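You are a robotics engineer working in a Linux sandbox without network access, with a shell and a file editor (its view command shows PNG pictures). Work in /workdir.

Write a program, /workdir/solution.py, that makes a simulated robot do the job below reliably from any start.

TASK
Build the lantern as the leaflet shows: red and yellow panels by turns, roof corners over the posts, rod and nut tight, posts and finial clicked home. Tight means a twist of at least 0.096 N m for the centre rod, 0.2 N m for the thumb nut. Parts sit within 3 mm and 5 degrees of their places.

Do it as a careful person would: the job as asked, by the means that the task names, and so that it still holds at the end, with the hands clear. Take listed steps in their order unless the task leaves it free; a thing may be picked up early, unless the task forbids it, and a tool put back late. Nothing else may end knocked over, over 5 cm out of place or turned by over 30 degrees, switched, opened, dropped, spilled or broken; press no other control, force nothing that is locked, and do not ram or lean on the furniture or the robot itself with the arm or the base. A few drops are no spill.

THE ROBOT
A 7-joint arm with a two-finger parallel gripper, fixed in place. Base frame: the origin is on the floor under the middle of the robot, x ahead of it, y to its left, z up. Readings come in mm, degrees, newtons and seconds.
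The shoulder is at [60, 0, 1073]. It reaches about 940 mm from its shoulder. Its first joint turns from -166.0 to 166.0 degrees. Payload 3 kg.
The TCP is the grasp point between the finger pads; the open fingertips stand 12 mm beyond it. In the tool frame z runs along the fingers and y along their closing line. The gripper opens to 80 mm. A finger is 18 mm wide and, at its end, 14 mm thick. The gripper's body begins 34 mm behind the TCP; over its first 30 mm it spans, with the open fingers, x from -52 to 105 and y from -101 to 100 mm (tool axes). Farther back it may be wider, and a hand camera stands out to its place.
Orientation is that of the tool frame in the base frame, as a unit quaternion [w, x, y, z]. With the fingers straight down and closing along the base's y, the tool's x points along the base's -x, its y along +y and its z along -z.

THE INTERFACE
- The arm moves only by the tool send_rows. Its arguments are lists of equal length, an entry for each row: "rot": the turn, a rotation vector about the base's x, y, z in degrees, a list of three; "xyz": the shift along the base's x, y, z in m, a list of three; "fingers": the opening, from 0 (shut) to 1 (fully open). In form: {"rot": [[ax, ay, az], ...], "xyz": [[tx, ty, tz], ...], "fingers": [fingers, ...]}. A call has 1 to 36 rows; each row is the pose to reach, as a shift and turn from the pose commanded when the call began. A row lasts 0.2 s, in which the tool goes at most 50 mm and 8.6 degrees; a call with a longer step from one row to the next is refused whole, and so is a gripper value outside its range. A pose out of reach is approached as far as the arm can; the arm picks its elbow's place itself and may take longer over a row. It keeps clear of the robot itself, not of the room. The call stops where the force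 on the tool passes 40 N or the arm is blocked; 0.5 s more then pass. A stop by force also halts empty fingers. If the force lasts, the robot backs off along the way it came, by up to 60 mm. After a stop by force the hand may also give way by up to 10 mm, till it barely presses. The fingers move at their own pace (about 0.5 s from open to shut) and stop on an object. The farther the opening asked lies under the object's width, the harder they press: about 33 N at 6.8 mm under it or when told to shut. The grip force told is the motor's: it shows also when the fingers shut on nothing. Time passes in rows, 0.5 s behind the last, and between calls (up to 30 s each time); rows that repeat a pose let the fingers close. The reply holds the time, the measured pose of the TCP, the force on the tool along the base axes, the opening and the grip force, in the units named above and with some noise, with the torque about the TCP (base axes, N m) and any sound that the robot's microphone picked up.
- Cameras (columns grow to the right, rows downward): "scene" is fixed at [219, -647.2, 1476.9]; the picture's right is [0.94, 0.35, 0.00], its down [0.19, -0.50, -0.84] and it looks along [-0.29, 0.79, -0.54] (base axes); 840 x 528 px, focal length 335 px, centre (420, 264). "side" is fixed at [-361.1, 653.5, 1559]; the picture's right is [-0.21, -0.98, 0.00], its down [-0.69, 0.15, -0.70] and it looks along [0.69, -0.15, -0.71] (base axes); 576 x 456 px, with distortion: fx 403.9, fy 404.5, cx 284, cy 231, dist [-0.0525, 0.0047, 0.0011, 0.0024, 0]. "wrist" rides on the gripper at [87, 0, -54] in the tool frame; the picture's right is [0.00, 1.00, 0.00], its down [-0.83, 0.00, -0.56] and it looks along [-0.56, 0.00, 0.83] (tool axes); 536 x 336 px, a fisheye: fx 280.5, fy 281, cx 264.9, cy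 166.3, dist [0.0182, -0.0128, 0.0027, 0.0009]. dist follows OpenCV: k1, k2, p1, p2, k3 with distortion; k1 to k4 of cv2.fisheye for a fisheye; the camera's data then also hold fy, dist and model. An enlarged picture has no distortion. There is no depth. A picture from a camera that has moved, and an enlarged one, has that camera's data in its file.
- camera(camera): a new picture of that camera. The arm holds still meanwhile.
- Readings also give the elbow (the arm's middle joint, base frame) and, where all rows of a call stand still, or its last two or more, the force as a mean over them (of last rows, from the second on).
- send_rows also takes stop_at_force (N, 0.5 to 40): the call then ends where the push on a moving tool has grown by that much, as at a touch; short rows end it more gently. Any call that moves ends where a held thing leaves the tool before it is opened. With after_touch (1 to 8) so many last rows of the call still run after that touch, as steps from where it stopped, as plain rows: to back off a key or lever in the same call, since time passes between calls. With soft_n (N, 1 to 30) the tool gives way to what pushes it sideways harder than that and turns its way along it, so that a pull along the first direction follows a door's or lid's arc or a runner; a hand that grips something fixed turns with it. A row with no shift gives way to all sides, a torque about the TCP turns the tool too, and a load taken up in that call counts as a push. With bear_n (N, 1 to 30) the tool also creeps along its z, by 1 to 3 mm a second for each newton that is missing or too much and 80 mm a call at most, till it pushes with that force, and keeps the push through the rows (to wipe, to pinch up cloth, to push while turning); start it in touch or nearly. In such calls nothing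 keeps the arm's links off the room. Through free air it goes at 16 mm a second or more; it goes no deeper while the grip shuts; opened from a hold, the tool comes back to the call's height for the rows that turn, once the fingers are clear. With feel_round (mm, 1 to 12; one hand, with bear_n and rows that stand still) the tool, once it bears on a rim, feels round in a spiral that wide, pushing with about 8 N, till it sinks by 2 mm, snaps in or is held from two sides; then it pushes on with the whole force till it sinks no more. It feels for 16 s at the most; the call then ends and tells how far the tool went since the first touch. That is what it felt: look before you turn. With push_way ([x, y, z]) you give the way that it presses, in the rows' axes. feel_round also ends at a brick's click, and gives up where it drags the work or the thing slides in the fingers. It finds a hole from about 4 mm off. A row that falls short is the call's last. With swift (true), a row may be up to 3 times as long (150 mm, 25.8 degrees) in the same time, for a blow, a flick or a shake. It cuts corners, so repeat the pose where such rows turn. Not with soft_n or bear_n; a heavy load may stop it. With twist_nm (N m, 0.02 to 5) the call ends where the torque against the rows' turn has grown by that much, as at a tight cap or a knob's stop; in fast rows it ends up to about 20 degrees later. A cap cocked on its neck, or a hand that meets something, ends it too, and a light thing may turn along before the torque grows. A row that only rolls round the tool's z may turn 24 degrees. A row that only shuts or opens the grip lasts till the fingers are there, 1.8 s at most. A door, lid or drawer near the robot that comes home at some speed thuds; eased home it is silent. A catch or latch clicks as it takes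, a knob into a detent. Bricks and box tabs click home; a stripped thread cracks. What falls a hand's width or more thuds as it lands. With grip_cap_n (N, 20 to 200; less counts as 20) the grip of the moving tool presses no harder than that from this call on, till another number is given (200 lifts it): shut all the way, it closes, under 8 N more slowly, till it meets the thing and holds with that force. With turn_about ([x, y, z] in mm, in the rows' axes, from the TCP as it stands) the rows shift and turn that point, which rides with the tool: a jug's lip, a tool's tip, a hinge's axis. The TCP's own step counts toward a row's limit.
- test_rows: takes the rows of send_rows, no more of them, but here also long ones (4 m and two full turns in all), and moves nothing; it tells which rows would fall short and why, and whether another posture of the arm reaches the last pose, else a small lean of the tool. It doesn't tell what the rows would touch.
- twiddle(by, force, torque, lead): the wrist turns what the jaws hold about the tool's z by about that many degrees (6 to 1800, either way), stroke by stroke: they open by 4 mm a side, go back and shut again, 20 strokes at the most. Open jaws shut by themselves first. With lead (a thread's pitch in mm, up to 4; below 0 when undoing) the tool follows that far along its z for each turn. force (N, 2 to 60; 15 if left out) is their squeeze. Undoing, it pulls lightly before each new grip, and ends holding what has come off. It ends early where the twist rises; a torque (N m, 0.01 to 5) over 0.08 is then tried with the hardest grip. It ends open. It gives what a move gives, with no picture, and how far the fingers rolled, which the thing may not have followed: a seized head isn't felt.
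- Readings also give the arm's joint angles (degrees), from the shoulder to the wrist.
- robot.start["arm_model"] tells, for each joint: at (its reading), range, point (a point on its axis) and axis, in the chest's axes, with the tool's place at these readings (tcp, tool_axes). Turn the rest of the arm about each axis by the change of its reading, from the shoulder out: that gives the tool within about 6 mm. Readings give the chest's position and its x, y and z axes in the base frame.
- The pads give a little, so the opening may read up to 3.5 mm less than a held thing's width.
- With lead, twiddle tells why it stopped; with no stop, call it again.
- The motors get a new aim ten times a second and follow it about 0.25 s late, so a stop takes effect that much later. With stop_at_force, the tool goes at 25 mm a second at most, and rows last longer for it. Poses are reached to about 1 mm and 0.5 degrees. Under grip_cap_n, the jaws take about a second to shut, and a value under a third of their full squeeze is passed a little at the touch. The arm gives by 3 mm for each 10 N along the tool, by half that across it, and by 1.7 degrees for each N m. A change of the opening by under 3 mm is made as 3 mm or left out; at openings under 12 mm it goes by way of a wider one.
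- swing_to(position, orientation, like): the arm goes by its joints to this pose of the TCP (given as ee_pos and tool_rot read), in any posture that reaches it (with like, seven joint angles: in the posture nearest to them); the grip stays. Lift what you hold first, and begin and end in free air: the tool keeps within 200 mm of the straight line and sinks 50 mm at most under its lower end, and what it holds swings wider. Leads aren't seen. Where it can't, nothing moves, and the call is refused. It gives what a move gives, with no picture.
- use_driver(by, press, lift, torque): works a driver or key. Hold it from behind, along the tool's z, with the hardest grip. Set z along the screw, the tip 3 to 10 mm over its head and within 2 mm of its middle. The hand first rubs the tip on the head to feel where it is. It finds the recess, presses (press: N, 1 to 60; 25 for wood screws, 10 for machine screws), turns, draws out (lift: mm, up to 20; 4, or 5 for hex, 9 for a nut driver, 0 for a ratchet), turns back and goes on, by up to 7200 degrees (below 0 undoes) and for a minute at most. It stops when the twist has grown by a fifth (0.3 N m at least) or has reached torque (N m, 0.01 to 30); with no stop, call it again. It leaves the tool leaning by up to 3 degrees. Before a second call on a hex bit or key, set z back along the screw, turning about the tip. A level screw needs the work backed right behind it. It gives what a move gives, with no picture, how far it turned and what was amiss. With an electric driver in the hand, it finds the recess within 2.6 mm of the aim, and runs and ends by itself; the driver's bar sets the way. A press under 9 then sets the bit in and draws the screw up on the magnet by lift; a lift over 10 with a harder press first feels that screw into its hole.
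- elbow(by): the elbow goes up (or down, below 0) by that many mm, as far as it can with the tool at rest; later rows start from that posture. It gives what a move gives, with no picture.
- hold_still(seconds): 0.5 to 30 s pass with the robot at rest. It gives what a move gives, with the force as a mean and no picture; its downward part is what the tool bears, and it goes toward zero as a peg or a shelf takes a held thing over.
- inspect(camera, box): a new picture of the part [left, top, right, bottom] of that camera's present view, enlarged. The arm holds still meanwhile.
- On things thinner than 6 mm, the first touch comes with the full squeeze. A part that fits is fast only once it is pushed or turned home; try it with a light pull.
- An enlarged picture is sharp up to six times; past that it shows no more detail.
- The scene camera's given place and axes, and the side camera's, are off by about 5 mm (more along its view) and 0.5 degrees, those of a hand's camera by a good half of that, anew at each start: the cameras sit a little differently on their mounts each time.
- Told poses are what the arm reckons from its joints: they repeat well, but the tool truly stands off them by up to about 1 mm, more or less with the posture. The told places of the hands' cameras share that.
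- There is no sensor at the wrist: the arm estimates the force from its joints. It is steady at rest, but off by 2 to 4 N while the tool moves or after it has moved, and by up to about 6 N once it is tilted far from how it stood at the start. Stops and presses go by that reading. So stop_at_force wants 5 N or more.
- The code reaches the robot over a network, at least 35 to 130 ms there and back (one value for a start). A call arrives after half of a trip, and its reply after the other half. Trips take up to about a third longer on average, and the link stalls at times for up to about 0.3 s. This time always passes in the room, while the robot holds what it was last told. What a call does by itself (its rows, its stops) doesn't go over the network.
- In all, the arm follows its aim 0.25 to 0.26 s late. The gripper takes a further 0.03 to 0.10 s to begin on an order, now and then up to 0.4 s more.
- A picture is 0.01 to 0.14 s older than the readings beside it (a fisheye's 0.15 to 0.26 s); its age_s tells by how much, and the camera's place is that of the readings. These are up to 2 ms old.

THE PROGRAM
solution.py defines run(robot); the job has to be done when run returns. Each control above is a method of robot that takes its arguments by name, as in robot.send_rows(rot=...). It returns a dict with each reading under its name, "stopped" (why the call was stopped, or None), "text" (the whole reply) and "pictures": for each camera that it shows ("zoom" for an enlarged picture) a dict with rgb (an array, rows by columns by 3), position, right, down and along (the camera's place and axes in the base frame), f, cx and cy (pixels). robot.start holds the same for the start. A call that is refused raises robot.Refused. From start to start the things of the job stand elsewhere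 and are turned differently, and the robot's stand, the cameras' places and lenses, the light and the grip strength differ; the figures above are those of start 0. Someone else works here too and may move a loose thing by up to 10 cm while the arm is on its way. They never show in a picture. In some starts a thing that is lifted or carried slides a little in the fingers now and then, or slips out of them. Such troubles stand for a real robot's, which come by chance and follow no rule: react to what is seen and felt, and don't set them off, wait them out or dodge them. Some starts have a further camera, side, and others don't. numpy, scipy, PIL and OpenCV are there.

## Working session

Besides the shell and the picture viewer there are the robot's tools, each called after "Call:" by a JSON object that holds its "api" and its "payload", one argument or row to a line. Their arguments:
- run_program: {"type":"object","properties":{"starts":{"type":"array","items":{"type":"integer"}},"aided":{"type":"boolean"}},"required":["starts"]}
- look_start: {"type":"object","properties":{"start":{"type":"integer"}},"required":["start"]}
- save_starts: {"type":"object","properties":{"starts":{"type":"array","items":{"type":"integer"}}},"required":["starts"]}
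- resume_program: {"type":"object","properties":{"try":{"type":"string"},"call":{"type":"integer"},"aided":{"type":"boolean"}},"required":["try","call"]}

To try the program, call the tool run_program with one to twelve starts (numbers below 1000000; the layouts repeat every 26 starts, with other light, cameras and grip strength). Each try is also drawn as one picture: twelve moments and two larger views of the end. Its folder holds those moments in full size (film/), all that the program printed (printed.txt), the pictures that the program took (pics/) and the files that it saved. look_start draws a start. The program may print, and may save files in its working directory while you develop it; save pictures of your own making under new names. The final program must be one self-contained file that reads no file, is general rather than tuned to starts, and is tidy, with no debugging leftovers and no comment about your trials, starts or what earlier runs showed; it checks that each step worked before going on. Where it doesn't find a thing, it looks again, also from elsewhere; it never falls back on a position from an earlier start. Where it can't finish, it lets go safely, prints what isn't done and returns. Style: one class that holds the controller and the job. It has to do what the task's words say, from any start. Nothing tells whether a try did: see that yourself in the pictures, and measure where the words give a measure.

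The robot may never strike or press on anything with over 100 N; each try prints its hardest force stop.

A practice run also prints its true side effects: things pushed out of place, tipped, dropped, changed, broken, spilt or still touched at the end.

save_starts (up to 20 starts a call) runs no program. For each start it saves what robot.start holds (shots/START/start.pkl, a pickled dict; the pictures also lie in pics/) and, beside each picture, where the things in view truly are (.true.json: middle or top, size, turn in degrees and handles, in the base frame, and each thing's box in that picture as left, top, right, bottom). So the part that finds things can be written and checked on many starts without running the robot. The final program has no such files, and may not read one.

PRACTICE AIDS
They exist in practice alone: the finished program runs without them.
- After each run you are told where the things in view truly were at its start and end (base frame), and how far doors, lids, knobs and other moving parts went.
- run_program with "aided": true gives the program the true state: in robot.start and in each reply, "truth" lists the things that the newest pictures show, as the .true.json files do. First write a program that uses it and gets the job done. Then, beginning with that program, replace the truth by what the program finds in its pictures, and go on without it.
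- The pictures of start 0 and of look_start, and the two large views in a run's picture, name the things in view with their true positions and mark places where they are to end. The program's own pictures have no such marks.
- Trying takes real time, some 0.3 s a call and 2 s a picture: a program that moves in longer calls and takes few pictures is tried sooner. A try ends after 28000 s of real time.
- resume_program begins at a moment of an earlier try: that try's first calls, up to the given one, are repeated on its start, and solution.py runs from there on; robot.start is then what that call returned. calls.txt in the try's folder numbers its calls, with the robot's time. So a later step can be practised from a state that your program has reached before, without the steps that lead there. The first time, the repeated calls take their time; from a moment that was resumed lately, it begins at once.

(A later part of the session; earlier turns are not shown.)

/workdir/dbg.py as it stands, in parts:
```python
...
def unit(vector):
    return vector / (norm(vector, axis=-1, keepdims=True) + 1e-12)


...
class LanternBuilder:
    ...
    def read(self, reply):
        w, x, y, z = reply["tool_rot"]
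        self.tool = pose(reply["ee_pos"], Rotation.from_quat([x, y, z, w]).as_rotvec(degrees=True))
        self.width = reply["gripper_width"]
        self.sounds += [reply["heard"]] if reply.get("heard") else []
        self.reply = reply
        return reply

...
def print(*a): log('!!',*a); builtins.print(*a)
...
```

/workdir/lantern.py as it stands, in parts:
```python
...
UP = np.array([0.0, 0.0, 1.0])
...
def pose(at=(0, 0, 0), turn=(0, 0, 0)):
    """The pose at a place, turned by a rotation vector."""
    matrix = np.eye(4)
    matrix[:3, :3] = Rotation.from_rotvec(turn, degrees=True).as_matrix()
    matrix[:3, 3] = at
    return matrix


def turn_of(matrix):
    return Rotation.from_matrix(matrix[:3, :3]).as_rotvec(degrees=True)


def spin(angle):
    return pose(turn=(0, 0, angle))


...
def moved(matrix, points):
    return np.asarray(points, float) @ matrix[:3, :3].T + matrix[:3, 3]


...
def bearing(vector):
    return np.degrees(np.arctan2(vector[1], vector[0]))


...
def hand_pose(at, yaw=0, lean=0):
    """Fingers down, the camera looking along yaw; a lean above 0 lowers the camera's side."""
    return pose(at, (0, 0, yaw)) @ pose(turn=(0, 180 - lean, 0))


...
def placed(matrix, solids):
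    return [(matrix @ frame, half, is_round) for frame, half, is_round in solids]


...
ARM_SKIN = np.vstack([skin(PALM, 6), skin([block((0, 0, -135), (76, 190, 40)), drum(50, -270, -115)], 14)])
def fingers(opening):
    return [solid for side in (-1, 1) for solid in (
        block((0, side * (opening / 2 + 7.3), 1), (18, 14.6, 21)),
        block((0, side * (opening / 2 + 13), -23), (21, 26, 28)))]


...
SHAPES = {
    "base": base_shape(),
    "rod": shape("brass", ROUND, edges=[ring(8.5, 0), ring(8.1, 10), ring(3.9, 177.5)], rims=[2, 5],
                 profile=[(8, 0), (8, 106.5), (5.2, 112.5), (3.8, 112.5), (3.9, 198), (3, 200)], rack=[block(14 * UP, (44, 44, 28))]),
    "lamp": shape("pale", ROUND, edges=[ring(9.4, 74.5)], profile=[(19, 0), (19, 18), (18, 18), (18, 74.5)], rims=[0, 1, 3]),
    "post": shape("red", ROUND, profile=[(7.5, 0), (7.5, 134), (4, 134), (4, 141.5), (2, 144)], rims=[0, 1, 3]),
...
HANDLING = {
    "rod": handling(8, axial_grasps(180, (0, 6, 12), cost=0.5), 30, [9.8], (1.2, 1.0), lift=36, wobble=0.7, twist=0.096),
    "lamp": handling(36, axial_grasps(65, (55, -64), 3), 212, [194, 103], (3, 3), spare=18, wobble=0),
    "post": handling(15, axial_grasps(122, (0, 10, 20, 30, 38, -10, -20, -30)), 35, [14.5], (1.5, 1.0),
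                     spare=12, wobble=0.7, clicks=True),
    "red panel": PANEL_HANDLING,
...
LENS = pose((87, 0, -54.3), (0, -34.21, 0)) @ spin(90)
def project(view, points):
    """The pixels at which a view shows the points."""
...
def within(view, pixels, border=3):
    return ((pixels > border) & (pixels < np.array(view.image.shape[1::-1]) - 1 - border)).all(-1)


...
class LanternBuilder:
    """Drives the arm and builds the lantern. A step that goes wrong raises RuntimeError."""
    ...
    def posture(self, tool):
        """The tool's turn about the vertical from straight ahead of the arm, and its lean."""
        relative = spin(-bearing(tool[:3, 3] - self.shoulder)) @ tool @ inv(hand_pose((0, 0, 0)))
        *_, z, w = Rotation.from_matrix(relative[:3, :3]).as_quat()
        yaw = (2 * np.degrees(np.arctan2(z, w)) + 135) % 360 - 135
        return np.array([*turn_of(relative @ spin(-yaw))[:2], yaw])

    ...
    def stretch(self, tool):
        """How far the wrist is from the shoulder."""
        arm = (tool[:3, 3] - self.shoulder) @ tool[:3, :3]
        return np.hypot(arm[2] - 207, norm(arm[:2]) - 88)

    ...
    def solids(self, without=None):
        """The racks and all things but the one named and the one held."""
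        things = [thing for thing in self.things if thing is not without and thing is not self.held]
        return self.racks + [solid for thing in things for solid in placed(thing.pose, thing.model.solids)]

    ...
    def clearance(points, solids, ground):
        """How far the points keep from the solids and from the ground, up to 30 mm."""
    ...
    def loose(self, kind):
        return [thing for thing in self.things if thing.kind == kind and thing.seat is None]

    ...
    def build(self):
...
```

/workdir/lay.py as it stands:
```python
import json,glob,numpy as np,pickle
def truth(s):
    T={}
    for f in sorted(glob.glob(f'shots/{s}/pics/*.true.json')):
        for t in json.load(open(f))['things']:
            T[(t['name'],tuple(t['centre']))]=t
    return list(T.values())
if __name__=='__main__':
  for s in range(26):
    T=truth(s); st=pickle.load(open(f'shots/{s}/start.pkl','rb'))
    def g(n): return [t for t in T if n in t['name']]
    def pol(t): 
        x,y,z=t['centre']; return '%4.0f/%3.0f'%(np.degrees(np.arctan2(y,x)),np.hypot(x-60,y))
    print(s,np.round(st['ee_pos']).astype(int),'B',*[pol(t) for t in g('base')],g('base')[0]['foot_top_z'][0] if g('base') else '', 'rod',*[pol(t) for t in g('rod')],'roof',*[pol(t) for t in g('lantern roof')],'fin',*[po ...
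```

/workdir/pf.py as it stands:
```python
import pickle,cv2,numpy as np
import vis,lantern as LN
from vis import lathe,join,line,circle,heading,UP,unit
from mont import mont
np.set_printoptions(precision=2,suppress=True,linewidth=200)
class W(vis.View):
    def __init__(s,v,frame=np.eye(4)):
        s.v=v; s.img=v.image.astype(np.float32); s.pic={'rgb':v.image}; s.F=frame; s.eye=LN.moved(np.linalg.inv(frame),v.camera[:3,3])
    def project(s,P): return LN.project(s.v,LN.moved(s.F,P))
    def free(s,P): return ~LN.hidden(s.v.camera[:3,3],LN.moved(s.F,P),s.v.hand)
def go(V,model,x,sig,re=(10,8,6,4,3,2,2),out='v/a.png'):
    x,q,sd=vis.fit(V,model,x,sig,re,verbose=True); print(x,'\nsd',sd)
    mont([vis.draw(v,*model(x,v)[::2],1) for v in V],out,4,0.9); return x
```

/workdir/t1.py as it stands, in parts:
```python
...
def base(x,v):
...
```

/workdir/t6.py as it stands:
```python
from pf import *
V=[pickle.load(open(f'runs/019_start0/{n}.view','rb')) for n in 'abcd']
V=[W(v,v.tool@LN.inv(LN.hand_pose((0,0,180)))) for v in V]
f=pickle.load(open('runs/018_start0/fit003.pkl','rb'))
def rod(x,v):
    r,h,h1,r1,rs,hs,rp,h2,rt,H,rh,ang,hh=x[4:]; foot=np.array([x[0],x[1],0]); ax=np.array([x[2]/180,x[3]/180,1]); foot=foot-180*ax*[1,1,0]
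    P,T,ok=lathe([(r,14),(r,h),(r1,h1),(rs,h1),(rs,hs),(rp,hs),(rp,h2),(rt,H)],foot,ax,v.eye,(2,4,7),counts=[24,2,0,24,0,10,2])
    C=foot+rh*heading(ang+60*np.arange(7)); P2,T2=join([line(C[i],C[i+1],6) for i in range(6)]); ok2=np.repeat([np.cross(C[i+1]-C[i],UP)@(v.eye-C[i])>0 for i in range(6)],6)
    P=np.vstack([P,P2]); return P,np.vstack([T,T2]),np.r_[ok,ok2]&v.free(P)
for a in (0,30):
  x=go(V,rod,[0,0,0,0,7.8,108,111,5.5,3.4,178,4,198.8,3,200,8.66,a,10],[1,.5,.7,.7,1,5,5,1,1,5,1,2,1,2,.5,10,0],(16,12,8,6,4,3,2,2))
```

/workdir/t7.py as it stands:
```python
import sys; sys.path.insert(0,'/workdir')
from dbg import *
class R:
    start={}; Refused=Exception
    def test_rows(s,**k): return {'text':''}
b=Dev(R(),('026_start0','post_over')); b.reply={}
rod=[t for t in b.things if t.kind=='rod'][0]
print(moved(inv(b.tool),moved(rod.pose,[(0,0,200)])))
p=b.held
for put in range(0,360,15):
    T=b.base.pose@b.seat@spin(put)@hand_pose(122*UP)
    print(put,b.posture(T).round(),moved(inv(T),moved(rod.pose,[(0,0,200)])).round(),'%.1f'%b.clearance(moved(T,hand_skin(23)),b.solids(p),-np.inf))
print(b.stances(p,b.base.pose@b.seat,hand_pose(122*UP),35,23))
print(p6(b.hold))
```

```bash
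cd /workdir && cat > mock.py <<'EOF'
import sys,pickle,time,traceback
from lantern import *
import lantern as LN
from lay import truth
np.set_printoptions(precision=1,suppress=True,linewidth=200)
class Robot:
    def __init__(s,k):
        s.start=pickle.load(open(f'shots/{k}/start.pkl','rb')); s.T=hand_pose(s.start['ee_pos']); w,x,y,z=s.start['tool_rot']; s.T[:3,:3]=Rotation.from_quat([x,y,z,w]).as_matrix(); s.w=80; s.rows=0; s.calls=0; s.b=None; s.worst={}; s.tw=0
    def out(s,**k):
        x,y,z,w=Rotation.from_matrix(s.T[:3,:3]).as_quat(); s.calls+=1
        return dict(ee_pos=s.T[:3,3].copy(),tool_rot=[w,x,y,z],gripper_width=s.w,stopped=None,text='',**k)
    def send_rows(s,rot,xyz,fingers,**k):
        assert len(rot)<=36; T0=s.T.copy(); b=s.b
        for r,x in zip(rot,xyz):
            T=pose(turn=r)@T0; T[:3,3]=T0[:3,3]+1000*np.array(x)
            assert norm((T-s.T)[:3,3])<=50 and norm(turn_of(T@inv(s.T)))<=8.6,(norm((T-s.T)[:3,3]),norm(turn_of(T@inv(s.T))))
            s.T=T; s.rows+=1
            p=b.posture(T); rad=norm((T[:3,3]-b.shoulder)[:2])
            for key,val in (('stretch',b.stretch(T)),('-rad',-rad),('yaw',p[2]),('-yaw',-p[2])):
                if val>s.worst.get(key,(-1e9,))[0]: s.worst[key]=(round(val),b.now)
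            if b.table and s.rows%2:
                c=b.clearance(moved(T,ARM_SKIN),b.solids(),b.table+8)
                if -c>s.worst.get('-room',(-1e9,))[0]: s.worst['-room']=(round(-c),b.now)
        s.w=max(fingers[-1]*80,HANDLING[b.now].width-.5 if b.now in HANDLING else 0)
        return s.out(heard='snap')
    def test_rows(s,**k): return 'x'
    def twiddle(s,by,**k):
        r=s.out(**{'fingers rolled':20}); r['stopped']='the twist'; return r
class B(LanternBuilder):
    now='start'
    def look(s): return SimpleNamespace(tool=s.tool,camera=s.tool@LENS)
    def look_at(s,points,margin=8):
        w=SimpleNamespace(**{**vars(s.wide_view),'camera':s.tool@LENS}); sh=within(w,project(w,points)).mean()
        if sh<s.seen.get(s.now,1): s.seen[s.now]=round(float(sh),2)
        return s.look()
    def fit(s,views,thing,spread,**o): return SimpleNamespace(pose=thing.pose,support=0.9,seen=1,mount=np.eye(4))
    def search(s,kind,views,rests,places,spread=None,without=None): return SimpleNamespace(pose=without.pose,score=1)
    def fill(s,kind,seat):
        s.now=kind; LanternBuilder.fill(s,kind,seat)
    def plan(s,part,seat):
        r=LanternBuilder.plan(s,part,seat)
        if part.kind in('finial','lamp','rod'): s.notes.append('%s %s>%s'%(part.kind,s.posture(part.pose@r[0]).round(),s.posture(s.base.pose@seat@spin(r[1])@r[0]).round()))
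        return r
    def find_base(s):
        T=truth(s.k); s.table=740.
        def add(kind,P): s.things.append(SimpleNamespace(kind=kind,model=SHAPES[kind],pose=P,seat=None)); return s.things[-1]
        g=lambda n:[t for t in T if n in t['name']]
        P=lambda t,z:pose(t['centre'][:2]+[z],(0,0,t['yaw']))
        s.base=add('base',P(g('base')[0],740)); s.base.seat=np.eye(4)
        for kind,n,z in (('rod','rod',748),('lamp','lamp',748),('frame','frame',755),('roof','lantern roof',748),('nut','nut',748)): add(kind,P(g(n)[0],z))
        s.racks+=placed(s.loose('rod')[0].pose,SHAPES['rod'].rack)
        for row,n in (('post row','post'),('panel row','panel')):
            L=sorted(g(n),key=lambda t:norm(np.array(t['centre'][:2])-(60,0))); C=np.array([t['centre'] for t in L]); a=bearing(C[-1]-C[0])-90
            if len(L)<6: raise SystemExit('short row')
            R=pose([*C.mean(0)[:2],748],(0,0,a)); s.racks+=placed(R,SHAPES[row].rack)
            for t in L: add('post' if n=='post' else t['name'],pose(t['centre'][:2]+[748],(0,0,a)))
        t=g('finial')[0]; add('finial',pose(t['centre'],(0,0,t['yaw']))@pose(turn=(0,t['tilt'],0))@pose(-16.5*UP))
        s.lift=s.things[-1]
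    def survey(s): pass
for k in map(int,sys.argv[1:]):
    t=time.time(); r=Robot(k); b=B(r); b.k=k; r.b=b; b.seen={}; b.notes=[]
    try: b.build()
    except SystemExit as e: print(k,e); continue
    except Exception: print(traceback.format_exc()[-500:])
    print(k,'rows',r.rows,'calls',r.calls,r.worst,{a:v for a,v in b.seen.items() if v<0.6},*b.notes,'%.0fs'%(time.time()-t),flush=True)
EOF
(timeout 550 python3 mock.py 0 1 2 3 6 7 9 > m1.txt 2>&1 &  timeout 550 python3 mock.py 11 13 14 19 20 23 24 > m2.txt 2>&1; wait); cat m1.txt m2.txt
```

```text
0 short row
1 short row
2 short row
3 short row
6 short row
7 short row
9 short row
11 short row
13 short row
14 short row
19 short row
20 short row
23 short row
24 short row
```

```bash
cd /workdir && python3 - <<'EOF'
from lay import truth
for s in (0,3,20):
    print(s,[(t['name'],t['centre'],t['yaw']) for t in truth(s) if 'post' in t['name'] or 'panel' in t['name']])
EOF
grep -n "post" t5.py t6.py t7.py | head
```

```text
0 [('red panel', [595.0, 412.0, 814.0], -133.0), ('yellow panel', [704.0, 309.0, 814.0], -133.0), ('red panel', [632.0, 378.0, 814.0], -133.0), ('yellow panel', [741.0, 274.0, 814.0], -133.0), ('red panel', [668.0, 343.0, 814.0], -133.0), ('yellow panel', [777.0, 240.0, 814.0], -133.0), ('corner post', [191.0, 859.0, 820.0], 44.0), ('corner post', [226.0, 823.0, 820.0], 44.0), ('corner post', [260.0, 787.0, 820.0], 44.0)]
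3 [('red panel', [534.0, 357.0, 814.0], -135.0), ('yellow panel', [640.0, 251.0, 814.0], -135.0), ('red panel', [569.0, 322.0, 814.0], -135.0), ('yellow panel', [675.0, 216.0, 814.0], -135.0), ('red panel', [605.0, 286.0, 814.0], -135.0), ('yellow panel', [711.0, 180.0, 814.0], -135.0), ('corner post', [117.0, 788.0, 820.0], 45.0), ('corner post', [152.0, 753.0, 820.0], 45.0), ('corner post', [188.0, 718.0, 820.0], 45.0)]
20 [('red panel', [772.0, -224.0, 814.0], -179.0), ('yellow panel', [774.0, -374.0, 814.0], -179.0), ('red panel', [773.0, -274.0, 814.0], -179.0), ('yellow panel', [775.0, -424.0, 814.0], -179.0), ('red panel', [774.0, -324.0, 814.0], -179.0), ('yellow panel', [776.0, -474.0, 814.0], -179.0), ('corner post', [787.0, 371.0, 820.0], 3.0), ('corner post', [790.0, 322.0, 820.0], 3.0), ('corner post', [793.0, 272.0, 820.0], 3.0)]
t5.py:20:go('post',boxm([277.8,769,748],44),[36,300,20],[8,15,5],V=VV('post')+VV('roof')[:1]+VV('rod')[:1])
t7.py:6:b=Dev(R(),('026_start0','post_over')); b.reply={}
t7.py:12:    print(put,b.posture(T).round(),moved(inv(T),moved(rod.pose,[(0,0,200)])).round(),'%.1f'%b.clearance(moved(T,hand_skin(23)),b.solids(p),-np.inf))
```

```bash
cd /workdir && python3 - <<'EOF'
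s=open('mock.py').read()
s=s.replace("""            L=sorted(g(n),key=lambda t:norm(np.array(t['centre'][:2])-(60,0))); C=np.array([t['centre'] for t in L]); a=bearing(C[-1]-C[0])-90
""","""            L=sorted(g(n),key=lambda t:norm(np.array(t['centre'][:2])-s.loose('rod')[0].pose[:2,3])); C=np.array([t['centre'] for t in L],float); a=bearing(C[-1]-C[0])-90
            if n=='post': C=C[0]+np.arange(6)[:,None]*50*unit(C[-1]-C[0]); L=[dict(centre=list(c)) for c in C]
""")
open('mock.py','w').write(s)
EOF
export OMP_NUM_THREADS=1; (timeout 550 python3 mock.py 0 1 2 3 6 7 9 > m1.txt 2>&1 &  timeout 550 python3 mock.py 11 13 14 19 20 23 24 > m2.txt 2>&1; wait); cat m1.txt m2.txt
```

```text
0 rows 2274 calls 324 {'stretch': (715, 'post'), '-rad': (-376, 'start'), 'yaw': (183, 'rod'), '-yaw': (100, 'rod'), '-room': (-4, 'yellow panel')} {'post': 0.5} rod [ 2. -6. 20.]>[ -0.   6. 183.] lamp [ 20. -51.  21.]>[ 17. -52.  18.] finial [-26. -24. 132.]>[ 15. -46.  18.] 9s
1 rows 2274 calls 324 {'stretch': (713, 'roof'), '-rad': (-460, 'start'), 'yaw': (191, 'nut'), '-yaw': (100, 'rod'), '-room': (-2, 'red panel')} {} rod [ 0. -0. 15.]>[ -0.  -0. 191.] lamp [ 18. -52.  19.]>[ 24. -49.  26.] finial [-13. -32. 158.]>[ 21. -43.  26.] 10s
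2 rows 2245 calls 323 {'stretch': (715, 'red panel'), '-rad': (-450, 'start'), 'yaw': (183, 'nut'), '-yaw': (100, 'rod'), '-room': (-4, 'yellow panel')} {} rod [ 0.  0. 23.]>[  0.  -0. 183.] lamp [ 27. -48.  29.]>[ 17. -52.  18.] finial [-30. -17. 120.]>[ 15. -46.  18.] 10s
3 rows 2230 calls 322 {'stretch': (714, 'yellow panel'), '-rad': (-448, 'frame'), 'yaw': (181, 'rod'), '-yaw': (100, 'nut'), '-room': (-4, 'yellow panel')} {} rod [ 0.  0. 15.]>[ -0.  -0. 181.] lamp [ 12. -54.  13.]>[ 15. -53.  16.] finial [-0. -0. 24.]>[-0.  0. 16.] 14s
6 rows 2299 calls 325 {'stretch': (714, 'red panel'), '-rad': (-504, 'start'), 'yaw': (185, 'rod'), '-yaw': (100, 'rod'), '-room': (-4, 'yellow panel')} {} rod [ 1. -6.  8.]>[ -0.   6. 185.] lamp [ 17. -52.  18.]>[ 18. -52.  20.] finial [  3. -34. 184.]>[ 16. -45.  20.] 12s
7 rows 2271 calls 327 {'stretch': (714, 'red panel'), '-rad': (-438, 'start'), 'yaw': (190, 'nut'), '-yaw': (100, 'nut'), '-room': (-4, 'yellow panel')} {} rod [ 0.  0. 15.]>[ -0.  -0. 190.] lamp [ 24. -49.  26.]>[ 23. -50.  25.] finial [-27. -22. 130.]>[ 21. -43.  25.] 14s
9 rows 2219 calls 323 {'stretch': (714, 'roof'), '-rad': (-531, 'start'), 'yaw': (185, 'rod'), '-yaw': (100, 'nut'), '-room': (-4, 'yellow panel')} {} rod [ 0.  0. 15.]>[ -0.   0. 185.] lamp [ 16. -53.  17.]>[ 19. -52.  20.] finial [ 0.  0. 25.]>[ 0.  0. 20.] 14s
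11 rows 2291 calls 327 {'stretch': (713, 'post'), '-rad': (-425, 'start'), 'yaw': (182, 'nut'), '-yaw': (100, 'rod'), '-room': (-4, 'yellow panel')} {} rod [ 0.  0. 14.]>[ -0.   0. 182.] lamp [ 24. -49.  26.]>[ 16. -53.  17.] finial [-31. -25. 129.]>[  6. -19.  17.] 11s
13 rows 2204 calls 322 {'stretch': (715, 'post'), '-rad': (-432, 'start'), 'yaw': (180, 'start'), '-yaw': (100, 'nut'), '-room': (-4, 'yellow panel')} {} rod [ 0.  0. 15.]>[  0.   0. 179.] lamp [ 34. -43.  39.]>[ 14. -53.  14.] finial [ 0.  0. 24.]>[-0.  0. 14.] 10s
14 rows 2243 calls 323 {'stretch': (714, 'yellow panel'), '-rad': (-350, 'start'), 'yaw': (180, 'start'), '-yaw': (100, 'rod'), '-room': (-4, 'yellow panel')} {} rod [ 0.  0. 21.]>[  0.  -0. 179.] lamp [ 12. -54.  13.]>[ 13. -53.  14.] finial [  7. -24.  17.]>[-28.  51.  29.] 12s
19 rows 2256 calls 324 {'stretch': (715, 'post'), '-rad': (-448, 'start'), 'yaw': (183, 'nut'), '-yaw': (100, 'rod'), '-room': (-4, 'yellow panel')} {} rod [ 0.  0. 15.]>[ -0.   0. 183.] lamp [ 25. -49.  28.]>[ 17. -52.  18.] finial [  1. -40. 181.]>[  6. -19.  18.] 14s
20 rows 2222 calls 322 {'stretch': (714, 'post'), '-rad': (-343, 'start'), 'yaw': (180, 'nut'), '-yaw': (100, 'rod'), '-room': (-4, 'yellow panel')} {} rod [ 0.  0. 19.]>[  0.  -0. 180.] lamp [ 49. -24.  64.]>[ 15. -53.  15.] finial [-31.  17.  62.]>[ 13. -46.  15.] 13s
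23 rows 2274 calls 327 {'stretch': (714, 'red panel'), '-rad': (-469, 'start'), 'yaw': (188, 'rod'), '-yaw': (100, 'nut'), '-room': (-4, 'yellow panel')} {} rod [ 0.  0. 25.]>[  0.   0. 188.] lamp [ 13. -53.  14.]>[ 21. -51.  23.] finial [-20. -29. 145.]>[ 19. -44.  23.] 14s
24 rows 2232 calls 323 {'stretch': (715, 'yellow panel'), '-rad': (-408, 'start'), 'yaw': (181, 'nut'), '-yaw': (100, 'nut'), '-room': (-4, 'yellow panel')} {} rod [ 0.  0. 15.]>[ -0.   0. 181.] lamp [ 51. -21.  68.]>[ 15. -53.  16.] finial [ 0.  0. 24.]>[ 0.  0. 16.] 15s
```

Call:
{"api": "run_program", "payload": {
  "starts": [1,3,11,20],
  "aided": true
}}

```text
start 1: the program ran to its end; ended at 878 s after 473 calls; force stops 0; side effects: nl post0 is still touched; picture: runs/037_start1/film.png
truly, at the start (base frame, mm): lantern base middle [573.0, 429.0, 763.0], turned 6.0 degrees; red panel middle [711.0, 322.0, 814.0], turned -135.0 degrees; yellow panel middle [817.0, 215.0, 814.0], turned -135.0 degrees; red panel middle [746.0, 286.0, 814.0], turned -135.0 degrees; yellow panel middle [852.0, 180.0, 814.0], turned -135.0 degrees; red panel middle [781.0, 251.0, 814.0], turned -135.0 degrees; yellow panel middle [887.0, 145.0, 814.0], turned -135.0 degrees; tube lamp middle [776.0, 114.0, 785.0], turned 148.0 degrees; spoked top frame middle [651.0, 170.0, 760.0], turned -45.0 degrees; lantern roof middle [304.0, 530.0, 772.0], turned -45.0 degrees; centre rod middle [241.0, 686.0, 848.0], turned 45.0 degrees; thumb nut middle [725.0, 18.0, 754.0], turned 45.0 degrees; roof finial middle [167.0, 581.0, 759.0], turned -122.0 degrees; corner post middle [294.0, 753.0, 820.0], turned 45.0 degrees; corner post middle [329.0, 718.0, 820.0], turned 45.0 degrees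; corner post middle [364.0, 682.0, 820.0], turned 45.0 degrees
truly, at the end (base frame, mm): lantern base middle [573.0, 427.0, 763.0], turned 6.0 degrees; red panel middle [711.0, 322.0, 814.0], turned -135.0 degrees; yellow panel middle [817.0, 215.0, 814.0], turned -135.0 degrees; red panel middle [746.0, 286.0, 814.0], turned -135.0 degrees; yellow panel middle [852.0, 180.0, 814.0], turned -135.0 degrees; red panel middle [781.0, 251.0, 814.0], turned -135.0 degrees; yellow panel middle [887.0, 145.0, 814.0], turned -135.0 degrees; tube lamp middle [574.0, 428.0, 811.0], turned 178.0 degrees; spoked top frame middle [651.0, 170.0, 760.0], turned -45.0 degrees; lantern roof middle [304.0, 530.0, 772.0], turned -45.0 degrees; centre rod middle [573.0, 427.0, 874.0], turned 133.0 degrees; thumb nut middle [725.0, 18.0, 754.0], turned 45.0 degrees; roof finial middle [163.0, 583.0, 759.0], turned 172.0 degrees; corner post middle [530.0, 343.0, 811.0], turned 5.0 degrees; corner post middle [496.0, 418.0, 828.0], turned 6.0 degrees; corner post middle [619.0, 363.0, 828.0], turned 36.0 degrees
Trying again, as the lamp is not where it was.
Trying again, as the post does not go in.
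Trying again, as the post did not click.
Trying again, as the post did not click.
Trying again, as the post did not click.
click")
RuntimeError: the post did not click

During handling of the above exception, another exception occurred:

Traceback (most recent call last):
  File "solution.py", line 1230, in devrun
    try: (job or LanternBuilder.build)(b); print('DONE')
         ~~~~~~~~~~~~~~~~~~~~~~~~~~~~~^^^
  File "solution.py", line 1135, in build
    self.fill(kind, seat)
    ~~~~~~~~~^^^^^^^^^^^^
  File "solution.py", line 1221, in fill
    s.step+=1; s.save('step%02d'%s.step); log('--- step',s.step,kind,'at',p6(seat)); LanternBuilder.fill(s,kind,seat)
                                                                                     ~~~~~~~~~~~~~~~~~~~^^^^^^^^^^^^^
  File "solution.py", line 1126, in fill
    self.back_off()
    ~~~~~~~~~~~~~^^
  File "solution.py", line 1109, in back_off
    raise RuntimeError(f"the {self.held.kind} could not be fitted")
RuntimeError: the post could not be fitted

step 8 real 1341 s sim 878.4

start 3: the program ran to its end; ended at 1311 s after 589 calls; force stops 0; side effects: nl finial is still touched; picture: runs/037_start3/film.png
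truly, at the start (base frame, mm): lantern base middle [401.0, 460.0, 763.0], turned -156.0 degrees; red panel middle [534.0, 357.0, 814.0], turned -135.0 degrees; yellow panel middle [640.0, 251.0, 814.0], turned -135.0 degrees; red panel middle [569.0, 322.0, 814.0], turned -135.0 degrees; yellow panel middle [675.0, 216.0, 814.0], turned -135.0 degrees; red panel middle [605.0, 286.0, 814.0], turned -135.0 degrees; yellow panel middle [711.0, 180.0, 814.0], turned -135.0 degrees; tube lamp middle [599.0, 81.0, 785.0], turned 66.0 degrees; spoked top frame middle [474.0, 205.0, 760.0], turned -45.0 degrees; lantern roof middle [109.0, 567.0, 772.0], turned -121.0 degrees; centre rod middle [64.0, 721.0, 848.0], turned 45.0 degrees; thumb nut middle [548.0, 53.0, 754.0], turned 45.0 degrees; roof finial middle [-10.0, 647.0, 764.0], turned 45.0 degrees; corner post middle [117.0, 788.0, 820.0], turned 45.0 degrees; corner post middle [152.0, 753.0, 820.0], turned 45.0 degrees; corner post middle [188.0, 718.0, 820.0], turned 45.0 degrees
truly, at the end (base frame, mm): lantern base middle [400.0, 460.0, 763.0], turned -156.0 degrees; red panel middle [440.0, 514.0, 822.0], turned -36.0 degrees; yellow panel middle [467.0, 453.0, 822.0], turned -96.0 degrees; red panel middle [427.0, 399.0, 822.0], turned -156.0 degrees; yellow panel middle [372.0, 521.0, 822.0], turned -156.0 degrees; red panel middle [333.0, 467.0, 822.0], turned -96.0 degrees; yellow panel middle [361.0, 405.0, 822.0], turned -36.0 degrees; tube lamp middle [400.0, 461.0, 811.0], turned 106.0 degrees; spoked top frame middle [401.0, 460.0, 896.0], turned -36.0 degrees; lantern roof middle [400.0, 461.0, 925.0], turned -155.0 degrees; centre rod middle [400.0, 460.0, 875.0], turned 132.0 degrees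; thumb nut middle [400.0, 460.0, 955.0], turned -145.0 degrees; roof finial middle [394.0, 452.0, 1113.0], turned -22.0 degrees; corner post middle [329.0, 428.0, 828.0], turned 23.0 degrees; corner post middle [392.0, 383.0, 828.0], turned 8.0 degrees; corner post middle [337.0, 506.0, 828.0], turned 38.0 degrees
Trying again, as the lantern is not where it was.
DOUBT yellow panel
Trying again, as the finial is not where it was.
Trying again, as the finial is not where it was.
Trying again, as the finial is not where it was.
Trying again, as the finial did not click.
Trying again, as the finial has shifted in the fingers.
Trying again, as the finial has shifted in the fingers.
Trying again, as the finial has shifted in the fingers.
ror: the finial has shifted in the fingers

During handling of the above exception, another exception occurred:

Traceback (most recent call last):
  File "solution.py", line 1230, in devrun
    try: (job or LanternBuilder.build)(b); print('DONE')
         ~~~~~~~~~~~~~~~~~~~~~~~~~~~~~^^^
  File "solution.py", line 1135, in build
    self.fill(kind, seat)
    ~~~~~~~~~^^^^^^^^^^^^
  File "solution.py", line 1221, in fill
    s.step+=1; s.save('step%02d'%s.step); log('--- step',s.step,kind,'at',p6(seat)); LanternBuilder.fill(s,kind,seat)
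                                                                                     ~~~~~~~~~~~~~~~~~~~^^^^^^^^^^^^^
  File "solution.py", line 1126, in fill
    self.back_off()
    ~~~~~~~~~~~~~^^
  File "solution.py", line 1109, in back_off
    raise RuntimeError(f"the {self.held.kind} could not be fitted")
RuntimeError: the finial could not be fitted

step 18 real 2427 s sim 1311.0

start 11: the program ran to its end; ended at 1322 s after 582 calls; force stops 1, the hardest at 49 N; side effects: none; picture: runs/037_start11/film.png
truly, at the start (base frame, mm): lantern base middle [549.0, 421.0, 763.0], turned 148.0 degrees; red panel middle [707.0, 313.0, 814.0], turned -133.0 degrees; yellow panel middle [817.0, 212.0, 814.0], turned -133.0 degrees; red panel middle [744.0, 279.0, 814.0], turned -133.0 degrees; yellow panel middle [854.0, 178.0, 814.0], turned -133.0 degrees; red panel middle [781.0, 245.0, 814.0], turned -133.0 degrees; yellow panel middle [891.0, 144.0, 814.0], turned -133.0 degrees; tube lamp middle [795.0, 76.0, 785.0], turned -43.0 degrees; spoked top frame middle [653.0, 158.0, 760.0], turned -43.0 degrees; lantern roof middle [300.0, 532.0, 772.0], turned -45.0 degrees; centre rod middle [236.0, 687.0, 848.0], turned 45.0 degrees; thumb nut middle [759.0, 43.0, 754.0], turned 136.0 degrees; roof finial middle [119.0, 554.0, 756.0], turned -146.0 degrees; corner post middle [289.0, 755.0, 820.0], turned 45.0 degrees; corner post middle [324.0, 720.0, 820.0], turned 45.0 degrees; corner post middle [360.0, 685.0, 820.0], turned 45.0 degrees
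truly, at the end (base frame, mm): lantern base middle [549.0, 420.0, 763.0], turned 148.0 degrees; red panel middle [585.0, 477.0, 822.0], turned -32.0 degrees; yellow panel middle [617.0, 418.0, 822.0], turned -92.0 degrees; red panel middle [581.0, 361.0, 822.0], turned -152.0 degrees; yellow panel middle [518.0, 479.0, 822.0], turned -152.0 degrees; red panel middle [485.0, 422.0, 822.0], turned -92.0 degrees; yellow panel middle [513.0, 363.0, 822.0], turned -32.0 degrees; tube lamp middle [550.0, 419.0, 811.0], turned -8.0 degrees; spoked top frame middle [549.0, 420.0, 896.0], turned 28.0 degrees; lantern roof middle [550.0, 420.0, 925.0], turned -93.0 degrees; centre rod middle [549.0, 420.0, 875.0], turned 136.0 degrees; thumb nut middle [549.0, 420.0, 955.0], turned -68.0 degrees; roof finial middle [549.0, 420.0, 981.0], turned -124.0 degrees; corner post middle [481.0, 383.0, 828.0], turned -2.0 degrees; corner post middle [547.0, 342.0, 828.0], turned 13.0 degrees; corner post middle [483.0, 461.0, 828.0], turned 58.0 degrees
Trying again, as the arm did not get through.
DONE
step 18 real 2491 s sim 1322.1

start 20: the program ran to its end; ended at 879 s after 462 calls; force stops 0; side effects: none; picture: runs/037_start20/film.png
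truly, at the start (base frame, mm): lantern base middle [730.0, -39.0, 763.0], turned -3.0 degrees; red panel middle [772.0, -224.0, 814.0], turned -179.0 degrees; yellow panel middle [774.0, -374.0, 814.0], turned -179.0 degrees; red panel middle [773.0, -274.0, 814.0], turned -179.0 degrees; yellow panel middle [775.0, -424.0, 814.0], turned -179.0 degrees; red panel middle [774.0, -324.0, 814.0], turned -179.0 degrees; yellow panel middle [776.0, -474.0, 814.0], turned -179.0 degrees; tube lamp middle [699.0, -428.0, 785.0], turned 0.0 degrees; spoked top frame middle [623.0, -291.0, 760.0], turned -89.0 degrees; lantern roof middle [647.0, 198.0, 772.0], turned -87.0 degrees; centre rod middle [703.0, 357.0, 848.0], turned 3.0 degrees; thumb nut middle [576.0, -426.0, 754.0], turned 145.0 degrees; roof finial middle [576.0, 332.0, 759.0], turned 95.0 degrees; corner post middle [787.0, 371.0, 820.0], turned 3.0 degrees; corner post middle [790.0, 322.0, 820.0], turned 3.0 degrees; corner post middle [793.0, 272.0, 820.0], turned 3.0 degrees
truly, at the end (base frame, mm): lantern base middle [730.0, -40.0, 763.0], turned -3.0 degrees; red panel middle [786.0, -76.0, 822.0], turned -123.0 degrees; yellow panel middle [790.0, -9.0, 822.0], turned 117.0 degrees; red panel middle [733.0, 28.0, 822.0], turned 177.0 degrees; yellow panel middle [726.0, -107.0, 822.0], turned 177.0 degrees; red panel middle [670.0, -71.0, 822.0], turned 117.0 degrees; yellow panel middle [673.0, -3.0, 822.0], turned -123.0 degrees; tube lamp middle [730.0, -40.0, 811.0], turned -9.0 degrees; spoked top frame middle [730.0, -40.0, 896.0], turned -63.0 degrees; lantern roof middle [647.0, 199.0, 772.0], turned -80.0 degrees; centre rod middle [730.0, -40.0, 874.0], turned 86.0 degrees;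 thumb nut middle [576.0, -425.0, 754.0], turned 145.0 degrees; roof finial middle [572.0, 332.0, 759.0], turned 162.0 degrees; corner post middle [652.0, -36.0, 828.0], turned -33.0 degrees; corner post middle [694.0, 30.0, 828.0], turned -48.0 degrees; corner post middle [687.0, -105.0, 828.0], turned -33.0 degrees
Trying again, as the roof is not in the fingers.
RuntimeError: the roof is not in the fingers

During handling of the above exception, another exception occurred:

Traceback (most recent call last):
  File "solution.py", line 1230, in devrun
    try: (job or LanternBuilder.build)(b); print('DONE')
         ~~~~~~~~~~~~~~~~~~~~~~~~~~~~~^^^
  File "solution.py", line 1135, in build
    self.fill(kind, seat)
    ~~~~~~~~~^^^^^^^^^^^^
  File "solution.py", line 1221, in fill
    s.step+=1; s.save('step%02d'%s.step); log('--- step',s.step,kind,'at',p6(seat)); LanternBuilder.fill(s,kind,seat)
                                                                                     ~~~~~~~~~~~~~~~~~~~^^^^^^^^^^^^^
  File "solution.py", line 1126, in fill
    self.back_off()
    ~~~~~~~~~~~~~^^
  File "solution.py", line 1109, in back_off
    raise RuntimeError(f"the {self.held.kind} could not be fitted")
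RuntimeError: the roof could not be fitted

step 16 real 1406 s sim 878.6
```

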